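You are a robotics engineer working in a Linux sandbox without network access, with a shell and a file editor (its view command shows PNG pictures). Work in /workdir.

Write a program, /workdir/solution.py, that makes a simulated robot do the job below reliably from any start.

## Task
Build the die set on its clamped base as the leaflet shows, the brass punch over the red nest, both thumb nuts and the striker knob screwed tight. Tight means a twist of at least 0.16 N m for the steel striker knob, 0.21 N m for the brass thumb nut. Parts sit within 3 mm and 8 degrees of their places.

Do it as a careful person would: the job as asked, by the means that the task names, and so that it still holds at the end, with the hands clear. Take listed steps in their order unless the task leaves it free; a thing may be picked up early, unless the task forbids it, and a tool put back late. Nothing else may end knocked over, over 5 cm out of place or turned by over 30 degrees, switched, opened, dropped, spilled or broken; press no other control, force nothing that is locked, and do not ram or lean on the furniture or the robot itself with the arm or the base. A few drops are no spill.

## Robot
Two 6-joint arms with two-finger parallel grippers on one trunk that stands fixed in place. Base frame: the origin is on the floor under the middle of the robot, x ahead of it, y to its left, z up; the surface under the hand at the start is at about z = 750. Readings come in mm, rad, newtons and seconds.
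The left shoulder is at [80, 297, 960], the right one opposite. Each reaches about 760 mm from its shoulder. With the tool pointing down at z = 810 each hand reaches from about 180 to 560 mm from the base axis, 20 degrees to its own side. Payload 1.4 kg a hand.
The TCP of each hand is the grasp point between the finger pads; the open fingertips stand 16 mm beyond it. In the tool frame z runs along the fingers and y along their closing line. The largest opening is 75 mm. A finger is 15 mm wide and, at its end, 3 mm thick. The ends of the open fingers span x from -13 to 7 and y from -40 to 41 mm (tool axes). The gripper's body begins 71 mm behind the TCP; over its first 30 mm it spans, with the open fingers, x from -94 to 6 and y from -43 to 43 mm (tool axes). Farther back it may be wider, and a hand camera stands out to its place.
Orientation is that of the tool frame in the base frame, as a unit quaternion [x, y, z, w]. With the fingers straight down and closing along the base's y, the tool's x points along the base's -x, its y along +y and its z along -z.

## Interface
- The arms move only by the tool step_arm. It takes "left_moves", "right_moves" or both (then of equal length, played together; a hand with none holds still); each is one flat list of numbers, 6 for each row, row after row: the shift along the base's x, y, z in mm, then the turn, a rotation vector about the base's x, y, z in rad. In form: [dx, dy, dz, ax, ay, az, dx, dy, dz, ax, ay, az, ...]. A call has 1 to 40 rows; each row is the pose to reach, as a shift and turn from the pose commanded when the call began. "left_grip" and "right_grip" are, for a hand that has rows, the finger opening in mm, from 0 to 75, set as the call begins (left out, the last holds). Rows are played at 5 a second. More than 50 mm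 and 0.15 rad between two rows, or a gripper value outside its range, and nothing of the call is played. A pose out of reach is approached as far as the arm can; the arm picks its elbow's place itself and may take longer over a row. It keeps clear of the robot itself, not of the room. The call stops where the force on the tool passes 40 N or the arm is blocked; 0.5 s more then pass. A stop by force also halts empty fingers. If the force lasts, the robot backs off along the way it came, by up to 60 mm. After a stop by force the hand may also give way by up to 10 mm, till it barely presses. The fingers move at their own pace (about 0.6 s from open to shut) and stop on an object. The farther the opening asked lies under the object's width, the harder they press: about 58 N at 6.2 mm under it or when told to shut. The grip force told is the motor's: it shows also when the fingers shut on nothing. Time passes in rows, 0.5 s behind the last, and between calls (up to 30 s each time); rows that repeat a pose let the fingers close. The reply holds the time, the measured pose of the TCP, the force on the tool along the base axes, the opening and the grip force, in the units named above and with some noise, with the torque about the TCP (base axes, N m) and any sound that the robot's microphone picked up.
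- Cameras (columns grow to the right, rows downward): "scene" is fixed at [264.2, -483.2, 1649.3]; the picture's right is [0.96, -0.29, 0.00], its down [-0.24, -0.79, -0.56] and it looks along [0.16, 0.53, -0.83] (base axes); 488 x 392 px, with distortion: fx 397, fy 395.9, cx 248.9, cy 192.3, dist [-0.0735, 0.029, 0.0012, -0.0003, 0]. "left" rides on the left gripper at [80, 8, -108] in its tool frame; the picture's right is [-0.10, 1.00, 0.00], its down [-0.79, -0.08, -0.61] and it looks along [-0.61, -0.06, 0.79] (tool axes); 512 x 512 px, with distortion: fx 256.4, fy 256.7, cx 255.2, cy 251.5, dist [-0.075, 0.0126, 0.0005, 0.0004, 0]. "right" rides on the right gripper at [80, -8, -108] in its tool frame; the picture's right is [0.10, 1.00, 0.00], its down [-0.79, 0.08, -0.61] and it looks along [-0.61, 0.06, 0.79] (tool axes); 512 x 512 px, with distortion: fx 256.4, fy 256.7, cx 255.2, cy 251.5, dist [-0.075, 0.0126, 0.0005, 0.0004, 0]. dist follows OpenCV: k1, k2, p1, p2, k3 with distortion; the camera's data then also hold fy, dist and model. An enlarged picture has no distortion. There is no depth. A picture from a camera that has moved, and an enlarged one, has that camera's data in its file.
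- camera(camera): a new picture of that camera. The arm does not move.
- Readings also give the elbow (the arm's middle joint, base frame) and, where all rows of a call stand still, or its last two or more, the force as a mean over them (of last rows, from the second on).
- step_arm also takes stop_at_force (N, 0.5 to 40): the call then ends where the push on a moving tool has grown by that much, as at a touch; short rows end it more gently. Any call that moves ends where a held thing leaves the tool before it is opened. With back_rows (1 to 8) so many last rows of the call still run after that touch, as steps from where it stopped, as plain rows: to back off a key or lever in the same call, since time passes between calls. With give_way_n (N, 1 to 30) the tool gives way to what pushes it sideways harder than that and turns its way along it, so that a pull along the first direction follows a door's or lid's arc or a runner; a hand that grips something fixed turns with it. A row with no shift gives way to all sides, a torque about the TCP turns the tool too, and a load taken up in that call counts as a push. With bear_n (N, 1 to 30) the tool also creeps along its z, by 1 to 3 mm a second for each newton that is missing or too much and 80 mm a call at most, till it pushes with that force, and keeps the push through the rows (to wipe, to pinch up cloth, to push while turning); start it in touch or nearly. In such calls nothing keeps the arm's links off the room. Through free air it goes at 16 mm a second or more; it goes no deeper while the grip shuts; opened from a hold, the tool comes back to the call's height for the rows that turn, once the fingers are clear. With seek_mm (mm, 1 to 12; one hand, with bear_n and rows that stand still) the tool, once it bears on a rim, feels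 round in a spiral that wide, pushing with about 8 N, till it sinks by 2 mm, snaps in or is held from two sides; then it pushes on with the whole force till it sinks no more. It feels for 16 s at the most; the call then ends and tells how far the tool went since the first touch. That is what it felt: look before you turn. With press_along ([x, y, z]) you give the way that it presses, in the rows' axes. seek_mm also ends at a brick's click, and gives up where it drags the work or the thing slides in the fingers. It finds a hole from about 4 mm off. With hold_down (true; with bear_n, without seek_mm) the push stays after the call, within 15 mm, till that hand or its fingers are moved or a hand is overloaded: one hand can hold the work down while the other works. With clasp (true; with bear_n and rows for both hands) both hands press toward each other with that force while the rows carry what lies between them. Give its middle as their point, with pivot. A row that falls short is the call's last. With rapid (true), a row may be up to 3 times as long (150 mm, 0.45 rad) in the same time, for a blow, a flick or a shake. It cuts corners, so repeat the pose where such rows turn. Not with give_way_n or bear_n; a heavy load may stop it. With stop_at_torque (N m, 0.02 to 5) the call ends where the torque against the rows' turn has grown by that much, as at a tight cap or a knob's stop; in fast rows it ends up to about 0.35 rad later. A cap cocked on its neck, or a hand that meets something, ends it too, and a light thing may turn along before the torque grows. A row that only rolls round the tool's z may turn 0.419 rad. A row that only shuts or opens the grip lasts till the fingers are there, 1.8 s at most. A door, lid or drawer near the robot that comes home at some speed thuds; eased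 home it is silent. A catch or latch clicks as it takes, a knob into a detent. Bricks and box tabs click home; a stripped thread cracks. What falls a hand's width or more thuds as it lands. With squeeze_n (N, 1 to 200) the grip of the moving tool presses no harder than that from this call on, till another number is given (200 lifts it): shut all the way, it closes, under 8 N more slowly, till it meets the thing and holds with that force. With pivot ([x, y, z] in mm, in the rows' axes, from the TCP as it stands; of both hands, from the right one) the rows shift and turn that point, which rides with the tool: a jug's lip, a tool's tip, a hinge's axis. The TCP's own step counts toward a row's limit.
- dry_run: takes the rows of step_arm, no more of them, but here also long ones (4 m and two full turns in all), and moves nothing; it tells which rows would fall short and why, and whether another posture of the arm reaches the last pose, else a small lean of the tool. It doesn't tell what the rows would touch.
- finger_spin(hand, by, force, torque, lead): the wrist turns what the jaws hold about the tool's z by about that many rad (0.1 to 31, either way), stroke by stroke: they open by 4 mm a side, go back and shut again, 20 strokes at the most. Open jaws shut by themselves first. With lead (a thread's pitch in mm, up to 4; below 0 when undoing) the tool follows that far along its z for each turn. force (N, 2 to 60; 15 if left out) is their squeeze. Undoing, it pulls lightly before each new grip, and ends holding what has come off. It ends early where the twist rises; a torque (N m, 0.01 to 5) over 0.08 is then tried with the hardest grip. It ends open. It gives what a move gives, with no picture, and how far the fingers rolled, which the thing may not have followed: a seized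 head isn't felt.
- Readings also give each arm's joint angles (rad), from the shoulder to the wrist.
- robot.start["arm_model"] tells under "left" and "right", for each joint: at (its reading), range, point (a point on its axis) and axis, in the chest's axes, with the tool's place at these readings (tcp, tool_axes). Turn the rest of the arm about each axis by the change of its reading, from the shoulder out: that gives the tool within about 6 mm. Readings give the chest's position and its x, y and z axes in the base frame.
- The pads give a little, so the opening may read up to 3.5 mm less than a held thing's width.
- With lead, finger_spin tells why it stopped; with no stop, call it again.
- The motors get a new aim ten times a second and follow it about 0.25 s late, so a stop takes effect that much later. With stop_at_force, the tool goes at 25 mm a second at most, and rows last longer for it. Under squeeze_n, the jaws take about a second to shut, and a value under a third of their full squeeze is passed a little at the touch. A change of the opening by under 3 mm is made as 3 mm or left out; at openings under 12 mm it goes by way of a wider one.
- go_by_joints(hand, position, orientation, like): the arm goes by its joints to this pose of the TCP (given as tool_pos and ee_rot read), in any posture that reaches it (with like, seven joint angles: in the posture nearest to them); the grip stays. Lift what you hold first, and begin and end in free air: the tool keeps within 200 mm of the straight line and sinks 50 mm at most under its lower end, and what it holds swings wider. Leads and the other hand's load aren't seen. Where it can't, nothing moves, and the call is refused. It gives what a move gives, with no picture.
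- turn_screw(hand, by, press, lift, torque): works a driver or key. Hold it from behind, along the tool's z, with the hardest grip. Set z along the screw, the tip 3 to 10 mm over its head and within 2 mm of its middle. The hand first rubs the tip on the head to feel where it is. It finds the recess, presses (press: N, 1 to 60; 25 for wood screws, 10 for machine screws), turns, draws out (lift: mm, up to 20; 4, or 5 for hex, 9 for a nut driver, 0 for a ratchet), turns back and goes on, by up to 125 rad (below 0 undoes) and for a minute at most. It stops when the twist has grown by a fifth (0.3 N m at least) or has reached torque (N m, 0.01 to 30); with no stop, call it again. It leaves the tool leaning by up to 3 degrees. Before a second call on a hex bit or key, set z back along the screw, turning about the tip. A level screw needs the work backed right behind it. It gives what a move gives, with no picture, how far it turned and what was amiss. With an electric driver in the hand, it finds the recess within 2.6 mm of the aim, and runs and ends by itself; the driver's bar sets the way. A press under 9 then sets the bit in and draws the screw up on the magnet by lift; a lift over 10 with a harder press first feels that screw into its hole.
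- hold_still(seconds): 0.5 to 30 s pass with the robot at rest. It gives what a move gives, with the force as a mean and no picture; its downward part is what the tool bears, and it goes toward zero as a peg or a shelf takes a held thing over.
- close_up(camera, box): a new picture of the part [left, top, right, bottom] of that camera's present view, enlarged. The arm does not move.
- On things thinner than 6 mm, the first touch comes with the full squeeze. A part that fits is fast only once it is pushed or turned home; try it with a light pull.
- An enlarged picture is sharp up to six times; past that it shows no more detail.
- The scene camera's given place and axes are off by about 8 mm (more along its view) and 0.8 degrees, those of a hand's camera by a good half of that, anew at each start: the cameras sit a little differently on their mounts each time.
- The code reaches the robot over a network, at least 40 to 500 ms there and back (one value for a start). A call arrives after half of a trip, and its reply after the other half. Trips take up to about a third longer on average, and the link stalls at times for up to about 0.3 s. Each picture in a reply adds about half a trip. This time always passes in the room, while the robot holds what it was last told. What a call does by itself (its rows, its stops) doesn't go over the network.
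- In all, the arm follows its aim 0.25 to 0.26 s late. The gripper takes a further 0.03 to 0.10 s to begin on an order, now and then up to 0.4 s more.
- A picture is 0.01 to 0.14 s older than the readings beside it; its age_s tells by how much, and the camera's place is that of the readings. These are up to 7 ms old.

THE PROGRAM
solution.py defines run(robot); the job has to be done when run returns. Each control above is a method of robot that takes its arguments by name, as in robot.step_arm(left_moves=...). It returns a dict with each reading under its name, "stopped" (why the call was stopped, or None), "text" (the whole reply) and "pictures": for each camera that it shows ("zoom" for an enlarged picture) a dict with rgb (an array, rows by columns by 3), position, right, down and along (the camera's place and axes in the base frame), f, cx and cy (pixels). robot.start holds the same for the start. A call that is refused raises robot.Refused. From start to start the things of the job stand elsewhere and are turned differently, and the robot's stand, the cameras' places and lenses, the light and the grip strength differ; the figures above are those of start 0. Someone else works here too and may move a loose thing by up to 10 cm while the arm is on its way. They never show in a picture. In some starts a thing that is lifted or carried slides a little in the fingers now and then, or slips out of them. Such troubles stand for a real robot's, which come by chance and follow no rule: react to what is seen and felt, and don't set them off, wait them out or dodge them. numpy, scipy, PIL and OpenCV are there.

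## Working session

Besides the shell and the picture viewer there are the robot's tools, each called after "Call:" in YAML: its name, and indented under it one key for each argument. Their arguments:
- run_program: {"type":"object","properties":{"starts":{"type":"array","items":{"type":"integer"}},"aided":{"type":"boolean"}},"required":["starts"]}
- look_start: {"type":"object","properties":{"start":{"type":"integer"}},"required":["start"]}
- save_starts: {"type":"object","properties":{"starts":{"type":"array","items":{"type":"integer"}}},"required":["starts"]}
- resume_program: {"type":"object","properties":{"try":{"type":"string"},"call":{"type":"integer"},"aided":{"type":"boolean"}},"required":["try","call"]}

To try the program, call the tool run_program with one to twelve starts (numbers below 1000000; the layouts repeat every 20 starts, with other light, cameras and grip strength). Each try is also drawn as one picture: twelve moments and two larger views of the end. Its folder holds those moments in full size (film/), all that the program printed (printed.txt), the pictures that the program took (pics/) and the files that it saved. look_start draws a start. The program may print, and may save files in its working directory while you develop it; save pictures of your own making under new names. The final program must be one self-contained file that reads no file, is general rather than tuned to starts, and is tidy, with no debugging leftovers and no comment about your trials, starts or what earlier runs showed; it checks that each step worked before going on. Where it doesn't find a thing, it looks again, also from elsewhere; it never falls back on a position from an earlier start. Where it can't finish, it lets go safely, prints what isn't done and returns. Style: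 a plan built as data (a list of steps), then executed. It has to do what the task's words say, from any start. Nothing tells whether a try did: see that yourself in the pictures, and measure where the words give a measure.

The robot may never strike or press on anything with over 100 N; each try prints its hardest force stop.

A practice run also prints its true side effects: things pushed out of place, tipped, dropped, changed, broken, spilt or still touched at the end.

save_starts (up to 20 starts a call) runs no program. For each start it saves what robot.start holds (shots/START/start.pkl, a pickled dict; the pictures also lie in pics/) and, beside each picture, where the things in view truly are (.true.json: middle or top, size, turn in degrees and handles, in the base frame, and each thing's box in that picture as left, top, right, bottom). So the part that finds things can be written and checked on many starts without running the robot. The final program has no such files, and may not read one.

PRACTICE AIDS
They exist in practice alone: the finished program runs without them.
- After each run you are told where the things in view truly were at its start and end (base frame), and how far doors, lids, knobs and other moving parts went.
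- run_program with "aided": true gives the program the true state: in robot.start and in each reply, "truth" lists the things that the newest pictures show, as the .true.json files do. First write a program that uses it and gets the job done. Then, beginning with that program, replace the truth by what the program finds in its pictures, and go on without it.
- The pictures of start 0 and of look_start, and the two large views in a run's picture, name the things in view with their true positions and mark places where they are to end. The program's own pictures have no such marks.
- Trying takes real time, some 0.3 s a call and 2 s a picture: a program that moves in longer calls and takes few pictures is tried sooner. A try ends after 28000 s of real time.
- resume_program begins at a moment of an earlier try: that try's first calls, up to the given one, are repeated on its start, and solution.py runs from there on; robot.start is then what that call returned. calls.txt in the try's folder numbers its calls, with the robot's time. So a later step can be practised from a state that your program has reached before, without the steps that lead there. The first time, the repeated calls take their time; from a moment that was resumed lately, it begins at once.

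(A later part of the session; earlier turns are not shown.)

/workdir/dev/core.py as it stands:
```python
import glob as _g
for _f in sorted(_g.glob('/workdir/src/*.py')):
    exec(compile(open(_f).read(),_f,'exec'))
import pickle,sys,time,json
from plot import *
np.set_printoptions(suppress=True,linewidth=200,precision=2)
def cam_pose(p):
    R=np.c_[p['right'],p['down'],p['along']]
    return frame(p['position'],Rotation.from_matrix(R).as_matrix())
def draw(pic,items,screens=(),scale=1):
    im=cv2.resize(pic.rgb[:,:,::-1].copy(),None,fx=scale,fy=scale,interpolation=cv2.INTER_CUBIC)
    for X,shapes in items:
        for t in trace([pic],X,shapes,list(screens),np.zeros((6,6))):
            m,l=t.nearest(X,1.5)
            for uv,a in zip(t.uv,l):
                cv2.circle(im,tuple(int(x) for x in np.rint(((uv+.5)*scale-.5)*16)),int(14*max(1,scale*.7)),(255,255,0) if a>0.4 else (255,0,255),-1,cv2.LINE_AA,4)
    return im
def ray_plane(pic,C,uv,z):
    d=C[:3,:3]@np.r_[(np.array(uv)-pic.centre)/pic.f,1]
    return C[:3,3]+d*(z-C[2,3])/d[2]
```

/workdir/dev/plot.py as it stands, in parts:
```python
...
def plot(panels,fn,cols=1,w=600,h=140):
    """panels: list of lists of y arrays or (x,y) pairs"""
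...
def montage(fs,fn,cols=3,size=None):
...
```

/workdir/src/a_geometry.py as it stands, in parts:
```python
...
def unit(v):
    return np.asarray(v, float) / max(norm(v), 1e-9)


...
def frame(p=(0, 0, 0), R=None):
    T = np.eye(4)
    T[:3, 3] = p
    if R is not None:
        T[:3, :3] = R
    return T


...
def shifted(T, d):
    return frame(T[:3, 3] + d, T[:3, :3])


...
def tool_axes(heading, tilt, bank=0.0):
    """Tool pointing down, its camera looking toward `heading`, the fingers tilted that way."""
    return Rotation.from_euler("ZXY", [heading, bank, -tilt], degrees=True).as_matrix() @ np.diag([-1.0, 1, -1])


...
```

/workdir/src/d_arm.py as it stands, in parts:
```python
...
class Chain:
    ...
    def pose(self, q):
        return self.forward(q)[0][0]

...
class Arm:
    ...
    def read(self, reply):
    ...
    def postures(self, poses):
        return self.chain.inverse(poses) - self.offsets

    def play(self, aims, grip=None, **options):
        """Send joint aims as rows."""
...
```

```bash
cd /workdir/dev && cat > t13.py <<'E'
from core import *
L=pickle.load(open('../runs/006_start0/log.pkl','rb'))
s=pickle.load(open('../shots/0/start.pkl','rb'))
class R: start=s
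a=Arm(R,'left')
np.set_printoptions(precision=4)
for tag,T,qd,aim,q,rp,r in L:
    if tag=='still': print(r['t'],r['left_joint angles'],r['left_tool_pos'],r['left_ee_rot'],q,r['left_elbow'])
print(L[3][6]['text'])
np.set_printoptions(precision=1)
D=np.array([np.array(r['left_joint angles'])[JOINTS]-q for tag,T,qd,aim,q,rp,r in L]);print(D.mean(0)*1e3,D.std(0)*1e3)
aim=np.array([l[3] for l in L]);q=np.array([l[4] for l in L])
plot([[ (aim[1:52,j]-aim[1,j])*1e3,(q[1:52,j]-aim[1,j])*1e3] if 0 else [((aim[1:52,j]-q[0:51,j])*1e3,(aim[1:52,j]-q[1:52,j])*1e3)] for j in range(6)],'../tmp/m.png',3,400,250)
E
python3 t13.py | cut -c1-250
```

```text
49.3 [-0.164, -0.065, 0.0, 2.098, 0.644, 1.325, -0.454] [380.5, 330.8, 935.2] [0.167, 0.952, -0.044, 0.253] [-0.1632 -0.064   2.0978  0.6443  1.326  -0.4528] [63.1, 300.0, 1223.0]
50.9 [-0.164, -0.063, 0.0, 2.098, 0.644, 1.325, -0.454] [380.5, 330.8, 935.2] [0.167, 0.952, -0.044, 0.253] [-0.1632 -0.0636  2.0975  0.6445  1.326  -0.4529] [63.1, 300.0, 1223.0]
52.5 [-0.164, -0.063, 0.0, 2.098, 0.644, 1.325, -0.454] [380.5, 330.8, 935.3] [0.167, 0.952, -0.044, 0.253] [-0.1632 -0.0637  2.0973  0.6447  1.326  -0.4528] [63.0, 301.0, 1222.8]
54.1 [-0.164, -0.063, 0.0, 2.098, 0.644, 1.325, -0.454] [380.6, 330.8, 935.3] [0.167, 0.952, -0.044, 0.253] [-0.1631 -0.0635  2.0971  0.6446  1.326  -0.4528] [63.0, 301.0, 1222.8]
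55.7 [-0.164, -0.063, 0.0, 2.098, 0.644, 1.325, -0.454] [380.6, 330.8, 935.3] [0.167, 0.952, -0.044, 0.253] [-0.1631 -0.0635  2.0971  0.6446  1.326  -0.4528] [63.0, 301.0, 1222.8]
57.3 [-0.164, -0.063, 0.0, 2.098, 0.644, 1.325, -0.454] [380.6, 330.8, 935.3] [0.167, 0.952, -0.044, 0.253] [-0.1631 -0.0635  2.0971  0.6446  1.326  -0.4528] [63.0, 301.0, 1222.8]
t: 4.4
left_tool_pos: [400.8, 329.2, 934.3]
left_ee_rot: [0.169, 0.95, -0.045, 0.258]
left_ft_force: [0.3, 0.2, -2.9]
left_moment: [-0.04, -0.1, -0.02]
left_width: 19.7
left_grasp_force: 0.0
left_joint angles: [-0.15, 0.005, 0.0, 2.039, 0.623, 1.326, -0.442]
left_elbow: [81.0, 303.0, 1223.9]
right_tool_pos: [399.7, -301.6, 884.8]
right_ee_rot: [-0.004, 1.0, -0.003, 0.003]
right_ft_force: [0.0, -0.2, 0.2]
right_moment: [-0.02, 0.01, 0.0]
right_width: 75.0
right_grasp_force: 0.1
right_joint angles: [0.0, 0.471, 0.0, 1.62, 1.044, 1.578, -0.009]
right_elbow: [200.1, -300.1, 1195.1]
left joints allow a turn about the tool's z of: [1.571, -2.618]
chest position: [0.2, 0.1, 959.9]
chest axes: [[1.0, 0.0, 0.0], [0.0, 1.0, 0.0], [0.0, 0.0, 1.0]]
[-0.2  0.7 -0.3 -0.4 -0.2 -0.3] [0.6 0.7 0.6 0.6 0.7 0.7]
```

View /workdir/tmp/m.png

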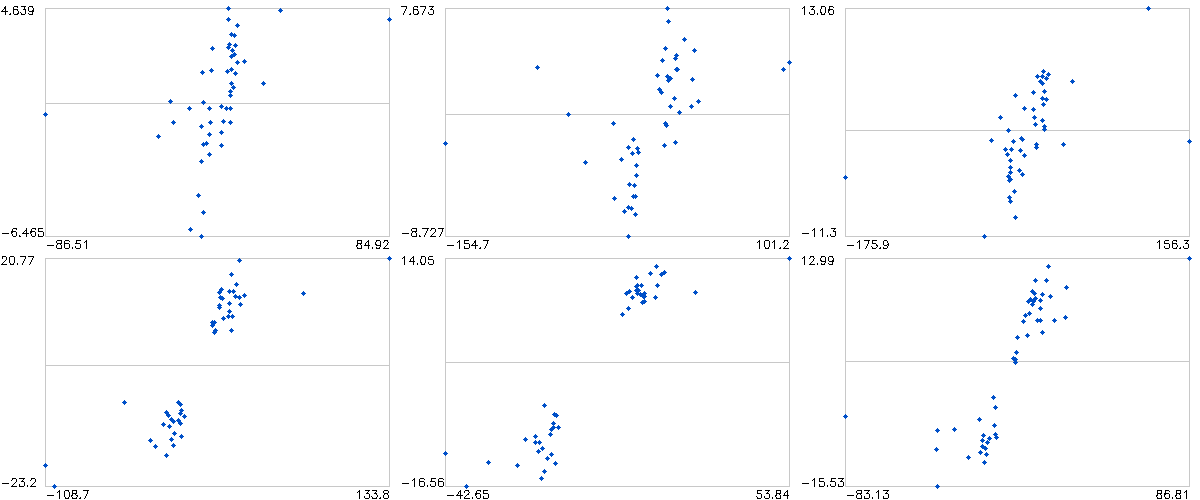

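```bash
cd /workdir && cat > dev/e1.py <<'E'
from core import *
def run(robot):
    LOG=[]
    a=Arm(robot,'left')
    T=frame((470,100,920),tool_axes(-20,30)); q0=a.postures(T)[0]
    a.play(np.linspace(a.q,q0,14)[1:],grip=20)
    def rec(tag,qd): LOG.append((tag,qd,a.aim.copy(),a.q.copy(),a.reply['left_ft_force'],a.reply['t']))
    rec('big',q0)
    for k in range(2): a.read(robot.hold_still(seconds=0.5)); rec('big',q0)
    rng=np.random.default_rng(0)
    alt=lambda n,a0,a1:np.outer(np.linspace(a0,a1,n)*(-1.0)**np.arange(n),BAND*[1,1,-1,1,1,1])
    for j in (0,1,2):
        for d in [4]*4+[-4]*6+[4]*4:
            q=a.aim.copy(); q[j]+=d*1e-3*(0.5 if j==0 else 1); a.play(np.array([q])); rec('single%d'%j,q)
    for mode in ('smooth','dither8','dither14','side'):
        for size in (1,1,1,2,2,2,6,6,20,20):
            G=shifted(T,unit(rng.standard_normal(3))*size*.7); q=a.postures(G)[0]
            if mode=='smooth':
                way=np.sign(q-a.q); s=(1-np.cos(np.linspace(0,np.pi,7)[1:]))/2
                a.play(a.aim+np.outer(s,q+way*BAND-a.aim))
            elif mode=='dither8': a.play(np.vstack([q,q+alt(8,2.5,.8),q]))
            elif mode=='dither14': a.play(np.vstack([q,q+alt(14,2.5,.8),q]))
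            else:
                w=np.array([1,1,1,-1,1,1])*BAND; s=(1-np.cos(np.linspace(0,np.pi,6)[1:]))/2
                a.play(np.vstack([q-2*w,q-2*w,q-2*w+np.outer(s,3*w)]))
            rec(mode,q)
    pickle.dump(LOG,open('log.pkl','wb'))
E
cat > dev/t13.py <<'E'
from core import *
import glob
L=pickle.load(open(sorted(glob.glob('../runs/*/log.pkl'))[-1],'rb'))
s=pickle.load(open('../shots/0/start.pkl','rb'))
class R: start=s
a=Arm(R,'left')
np.set_printoptions(precision=1)
for l in L[:3]: print((l[2]-l[3])*1e3)
for j in range(3): print(j,np.array([(l[2]-l[3])[j] for l in L if l[0]=='single%d'%j])*1e3)
for m in sorted(set(l[0] for l in L)):
    if m.startswith('single') or m=='big': continue
    E=np.array([(l[3]-l[1]) for l in L if l[0]==m])*1e3
    P=np.array([a.chain.pose(l[3])[:3,3]-a.chain.pose(l[1])[:3,3] for l in L if l[0]==m])
    print(m,'joint',E.mean(0),E.std(0),'cart',P.mean(0),P.std(0).round(2).tolist())
E
```

```text
(no output)
```

Call:
run_program:
  starts: [0]

```text
start 0: the program ran to its end; ended at 142 s after 85 calls; force stops 0; side effects: none; picture: runs/007_start0/film.png
truly, at the start (base frame, mm): silver punch plate middle [475.0, -261.0, 772.0], turned -61.0 degrees; green backing plate middle [550.0, -220.0, 771.0], turned -61.0 degrees; red nest middle [406.0, 131.0, 771.0], turned -64.0 degrees; yellow die spring middle [469.0, 287.0, 789.0], turned -64.0 degrees; bronze bush middle [517.0, 181.0, 774.0], turned -64.0 degrees; brass punch middle [619.0, -8.0, 775.0], turned -85.0 degrees; blue nest middle [358.0, 232.0, 771.0], turned -64.0 degrees; yellow die spring middle [494.0, 235.0, 789.0], turned -64.0 degrees; bronze bush middle [463.0, 156.0, 774.0], turned -64.0 degrees; black punch middle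 [610.0, 101.0, 775.0], turned -85.0 degrees; steel striker knob middle [614.0, 47.0, 789.0], turned -85.0 degrees; brass thumb nut middle [413.0, 260.0, 766.0], turned -64.0 degrees; brass thumb nut middle [438.0, 208.0, 766.0], turned -64.0 degrees; plate rest middle [515.0, -239.0, 758.0], turned -61.0 degrees; wooden peg board middle [436.0, 207.0, 763.0], turned -64.0 degrees; steel weight middle [460.0, 434.0, 759.0], turned -90.0 degrees
truly, at the end (base frame, mm): silver punch plate middle [475.0, -261.0, 772.0], turned -61.0 degrees; green backing plate middle [550.0, -220.0, 771.0], turned -61.0 degrees; red nest middle [406.0, 131.0, 771.0], turned -64.0 degrees; yellow die spring middle [469.0, 287.0, 789.0], turned -64.0 degrees; bronze bush middle [517.0, 181.0, 774.0], turned -64.0 degrees; brass punch middle [619.0, -8.0, 775.0], turned -85.0 degrees; blue nest middle [358.0, 232.0, 771.0], turned -64.0 degrees; yellow die spring middle [494.0, 235.0, 789.0], turned -64.0 degrees; bronze bush middle [463.0, 156.0, 774.0], turned -64.0 degrees; black punch middle [610.0, 101.0, 775.0], turned -85.0 degrees; steel striker knob middle [614.0, 47.0, 789.0], turned -85.0 degrees; brass thumb nut middle [413.0, 260.0, 766.0], turned -64.0 degrees; brass thumb nut middle [438.0, 208.0, 766.0], turned -64.0 degrees; plate rest middle [515.0, -239.0, 758.0], turned -61.0 degrees; wooden peg board middle [436.0, 207.0, 763.0], turned -64.0 degrees; punch block middle [614.0, 47.0, 767.0], turned -85.0 degrees
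```

```bash
cd /workdir/dev && python3 t13.py; cat > t14.py <<'E'
from core import *
S=pickle.load(open('../runs/006_start0/shots.pkl','rb'))
montage([s[0]['rgb'][::-1,::-1,::-1].copy() for s in S],'../tmp/m.png',3)
E
python3 t14.py
```

```text
[  0.4   5.5  -7.8 -13.4  12.9 -10.2]
[-0.2  3.8 -6.6 -1.2  9.7 -8.8]
[-0.3  3.8 -7.  -1.1  9.7 -8.9]
0 [ 1.6  0.9  1.4  3.3  1.8  1.7  0.4 -0.4 -1.3 -1.3 -0.8  2.8  4.6  1.2]
1 [ 3.1  1.2  0.9  5.   1.1 -2.8 -5.8 -8.8 -3.9 -7.3 -1.2  1.2  4.9  3.1]
2 [ 3.  -4.9 -5.3  0.3 -1.3 -3.1 -6.5  0.3  5.5  1.8 -0.2 -3.7 -4.2  2.5]
dither14 joint [ 0.2 -2.9  4.3 -0.7 -0.4  0.1] [0.8 1.4 3.6 3.1 1.4 1.1] cart [-0.9  0.3 -0.1] [0.81, 0.69, 0.98]
dither8 joint [ 0.7 -1.4  4.5  1.1  1.4  2.2] [0.6 1.4 2.6 1.8 1.5 1.8] cart [-1.4  0.5 -1. ] [0.7, 0.38, 0.72]
side joint [ 1.2 -0.9  7.6 -1.3  0.3  0.8] [1.4 1.9 3.3 3.2 2.4 1.5] cart [-1.8  0.3 -2. ] [0.41, 0.45, 0.52]
smooth joint [-1.  -0.3  1.4 -0.9 -1.6 -0.2] [2.5 4.6 7.2 5.6 2.4 2.4] cart [-0.   0.3 -0.3] [1.11, 0.77, 1.47]
```

View /workdir/tmp/m.png

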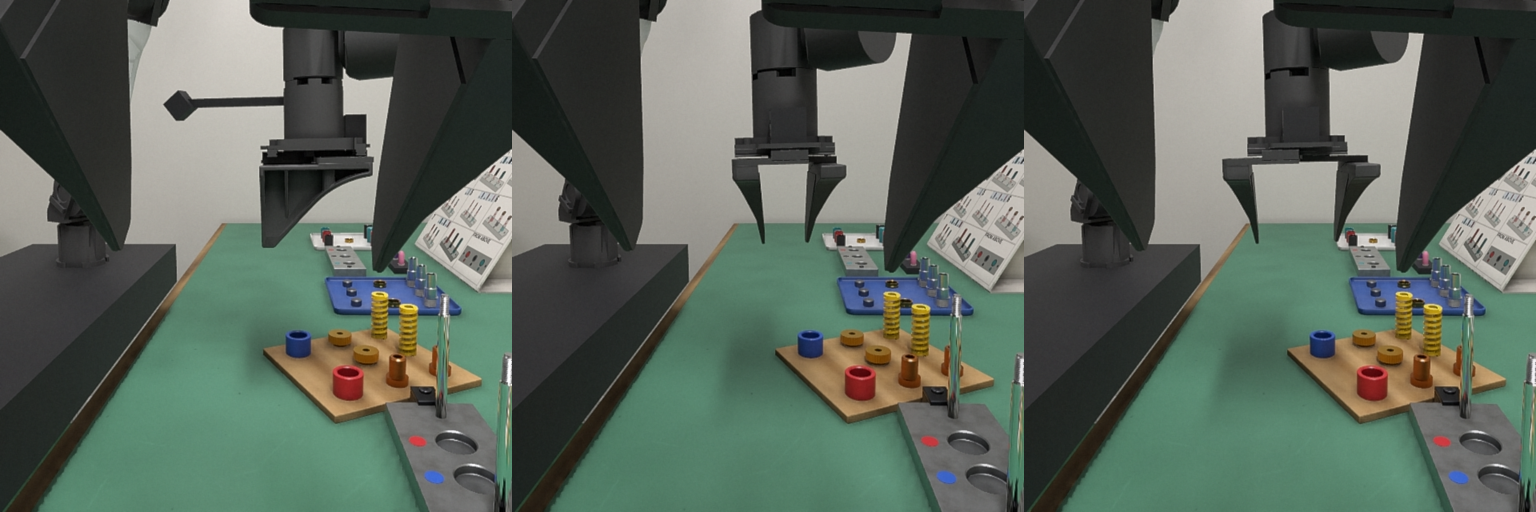

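```bash
cd /workdir/dev && cat > t14.py <<'E'
from core import *
L=pickle.load(open('../runs/007_start0/log.pkl','rb'))
np.set_printoptions(precision=1)
q0=L[2][2]
for l in L[2:45]: print(l[0][-1],((l[2]-q0)*1e3)[:3],(l[3]-q0)*1e3,l[4])
E
python3 t14.py
```

```text
g [0. 0. 0.] [ 0.3 -3.8  7.   1.1 -9.7  8.9] [0.9, 0.3, 2.4]
0 [2. 0. 0.] [ 0.4 -2.4  5.1  1.6 -9.7  8.9] [-5.8, 2.9, -1.4]
0 [4. 0. 0.] [ 3.1 -3.1  6.1  0.5 -8.3 11.2] [-4.2, 1.9, -0.5]
0 [6. 0. 0.] [ 4.6 -3.   5.9  0.3 -8.3  8.8] [-0.4, 0.5, 1.3]
0 [8. 0. 0.] [ 4.7 -2.8  5.9  0.1 -8.6  6.9] [1.2, 0.5, 1.2]
0 [6. 0. 0.] [ 4.2 -3.1  5.7  0.5 -8.8  6.5] [-0.5, -0.3, 0.6]
0 [4. 0. 0.] [ 2.3 -4.   7.2  0.1 -8.3  4.2] [1.1, -1.3, 1.7]
0 [2. 0. 0.] [ 1.6 -4.2  8.1 -1.2 -6.2  4.8] [3.0, -2.0, 0.9]
0 [0. 0. 0.] [ 0.4 -4.2  7.6 -0.9 -6.5  3.9] [1.4, -1.2, 0.0]
0 [-2.  0.  0.] [-0.7 -4.6  7.7 -0.7 -7.1  2.8] [0.4, -1.3, 0.8]
0 [-4.  0.  0.] [-2.7 -4.1  7.9 -1.  -5.4  2.5] [1.0, -0.7, 0.0]
0 [-2.  0.  0.] [-1.2 -3.9  7.8 -0.9 -4.8  2. ] [-1.6, 0.2, -0.5]
0 [0. 0. 0.] [-2.8 -2.3 -1.3 -0.1 -5.7  2.1] [-4.8, 2.3, -0.7]
0 [2. 0. 0.] [-2.6 -2.2 -1.4 -0.2 -5.6  2.2] [-3.4, 1.1, 0.6]
0 [4. 0. 0.] [ 2.8  0.8 -3.   0.4 -4.7  1.5] [-1.0, 0.2, 1.3]
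1 [4. 4. 0.] [ 2.6  0.9 -0.5 -0.3 -4.9  3.1] [2.0, 0.2, 1.8]
1 [4. 8. 0.] [ 2.9  6.8 -2.8  0.6 -4.5  1.9] [-5.7, 2.5, -1.0]
1 [ 4. 12.  0.] [ 5.1 11.1 -3.   0.9 -3.5  1.9] [-3.0, 2.2, -0.5]
1 [ 4. 16.  0.] [ 4.9 11.   0.5 -0.1 -4.   1.9] [0.0, -0.8, 2.2]
1 [ 4. 12.  0.] [ 4.8 10.9  0.1  0.2 -4.   1.8] [-3.5, 1.8, -0.4]
1 [4. 8. 0.] [ 4.9 10.8 -2.9  1.1 -3.5  1.8] [-3.2, 3.9, -1.9]
1 [4. 4. 0.] [ 2.3  9.8 -6.4 -0.6 -6.1  1.8] [-0.6, -0.6, 0.0]
1 [4. 0. 0.] [ 3.6  8.8 -7.7 -0.5 -5.3  2.2] [-0.5, 1.5, -1.2]
1 [ 4. -4.  0.] [ 2.7 -0.1  0.4  0.2 -5.6  1.6] [5.7, -4.2, 0.1]
1 [ 4. -8.  0.] [ 3.8 -0.7 -0.   0.7 -5.2  2.4] [1.0, 0.2, -2.6]
1 [ 4. -4.  0.] [ 2.8 -2.8  1.8  0.8 -5.6  1.6] [7.0, -3.1, 0.3]
1 [4. 0. 0.] [ 4.  -1.2 -0.4  1.2 -4.7  2.5] [-5.0, 3.5, -2.4]
1 [4. 4. 0.] [ 4.5 -0.9  0.2  0.8 -4.6  2.9] [0.8, -0.8, 2.0]
1 [4. 8. 0.] [ 4.7  4.9 -1.3  1.1 -4.2  1.7] [-5.6, 3.6, -1.1]
2 [4. 8. 4.] [ 3.9  4.4  1.  -0.1 -4.1  2.7] [2.3, -1.6, 2.4]
2 [4. 8. 8.] [ 3.9  4.5 12.9  0.4 -3.7  3.1] [-0.7, 0.3, -0.1]
2 [ 4.  8. 12.] [ 2.7  4.  17.3 -0.6 -5.   2.8] [3.3, -1.5, 2.2]
2 [ 4.  8. 16.] [ 5.7  5.7 15.7  0.9 -3.1  1.5] [-4.4, 4.0, -0.5]
2 [ 4.  8. 12.] [ 5.5  6.3 13.3  0.5 -4.2  1.3] [-5.2, 3.4, -0.7]
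2 [4. 8. 8.] [ 2.7  5.9 11.1  0.6 -4.6  2.3] [3.1, -1.6, 1.7]
2 [4. 8. 4.] [ 3.   6.1 10.5  0.6 -4.5  2.5] [-3.5, 2.4, -1.3]
2 [4. 8. 0.] [ 3.   7.5 -0.3  1.1 -5.7  2.3] [-5.5, 2.9, -0.4]
2 [ 4.  8. -4.] [ 2.6  9.4 -9.5  1.6 -6.   1.7] [-2.1, 1.2, -0.2]
2 [ 4.  8. -8.] [ 5.2  9.5 -9.8  0.4 -4.5  1.8] [-2.8, 2.2, -0.9]
2 [ 4.  8. -4.] [ 3.7  7.9 -3.8 -1.1 -5.2  2.5] [3.4, -1.4, 1.1]
2 [4. 8. 0.] [ 3.3  8.3  3.7 -0.4 -4.2  2.6] [0.2, 0.1, -1.3]
2 [4. 8. 4.] [ 1.8  8.   8.2  0.8 -4.9  1.7] [5.1, -2.8, 0.7]
2 [4. 8. 8.] [ 4.2  9.5  5.5  0.3 -5.   2. ] [-4.5, 3.0, -1.2]
```

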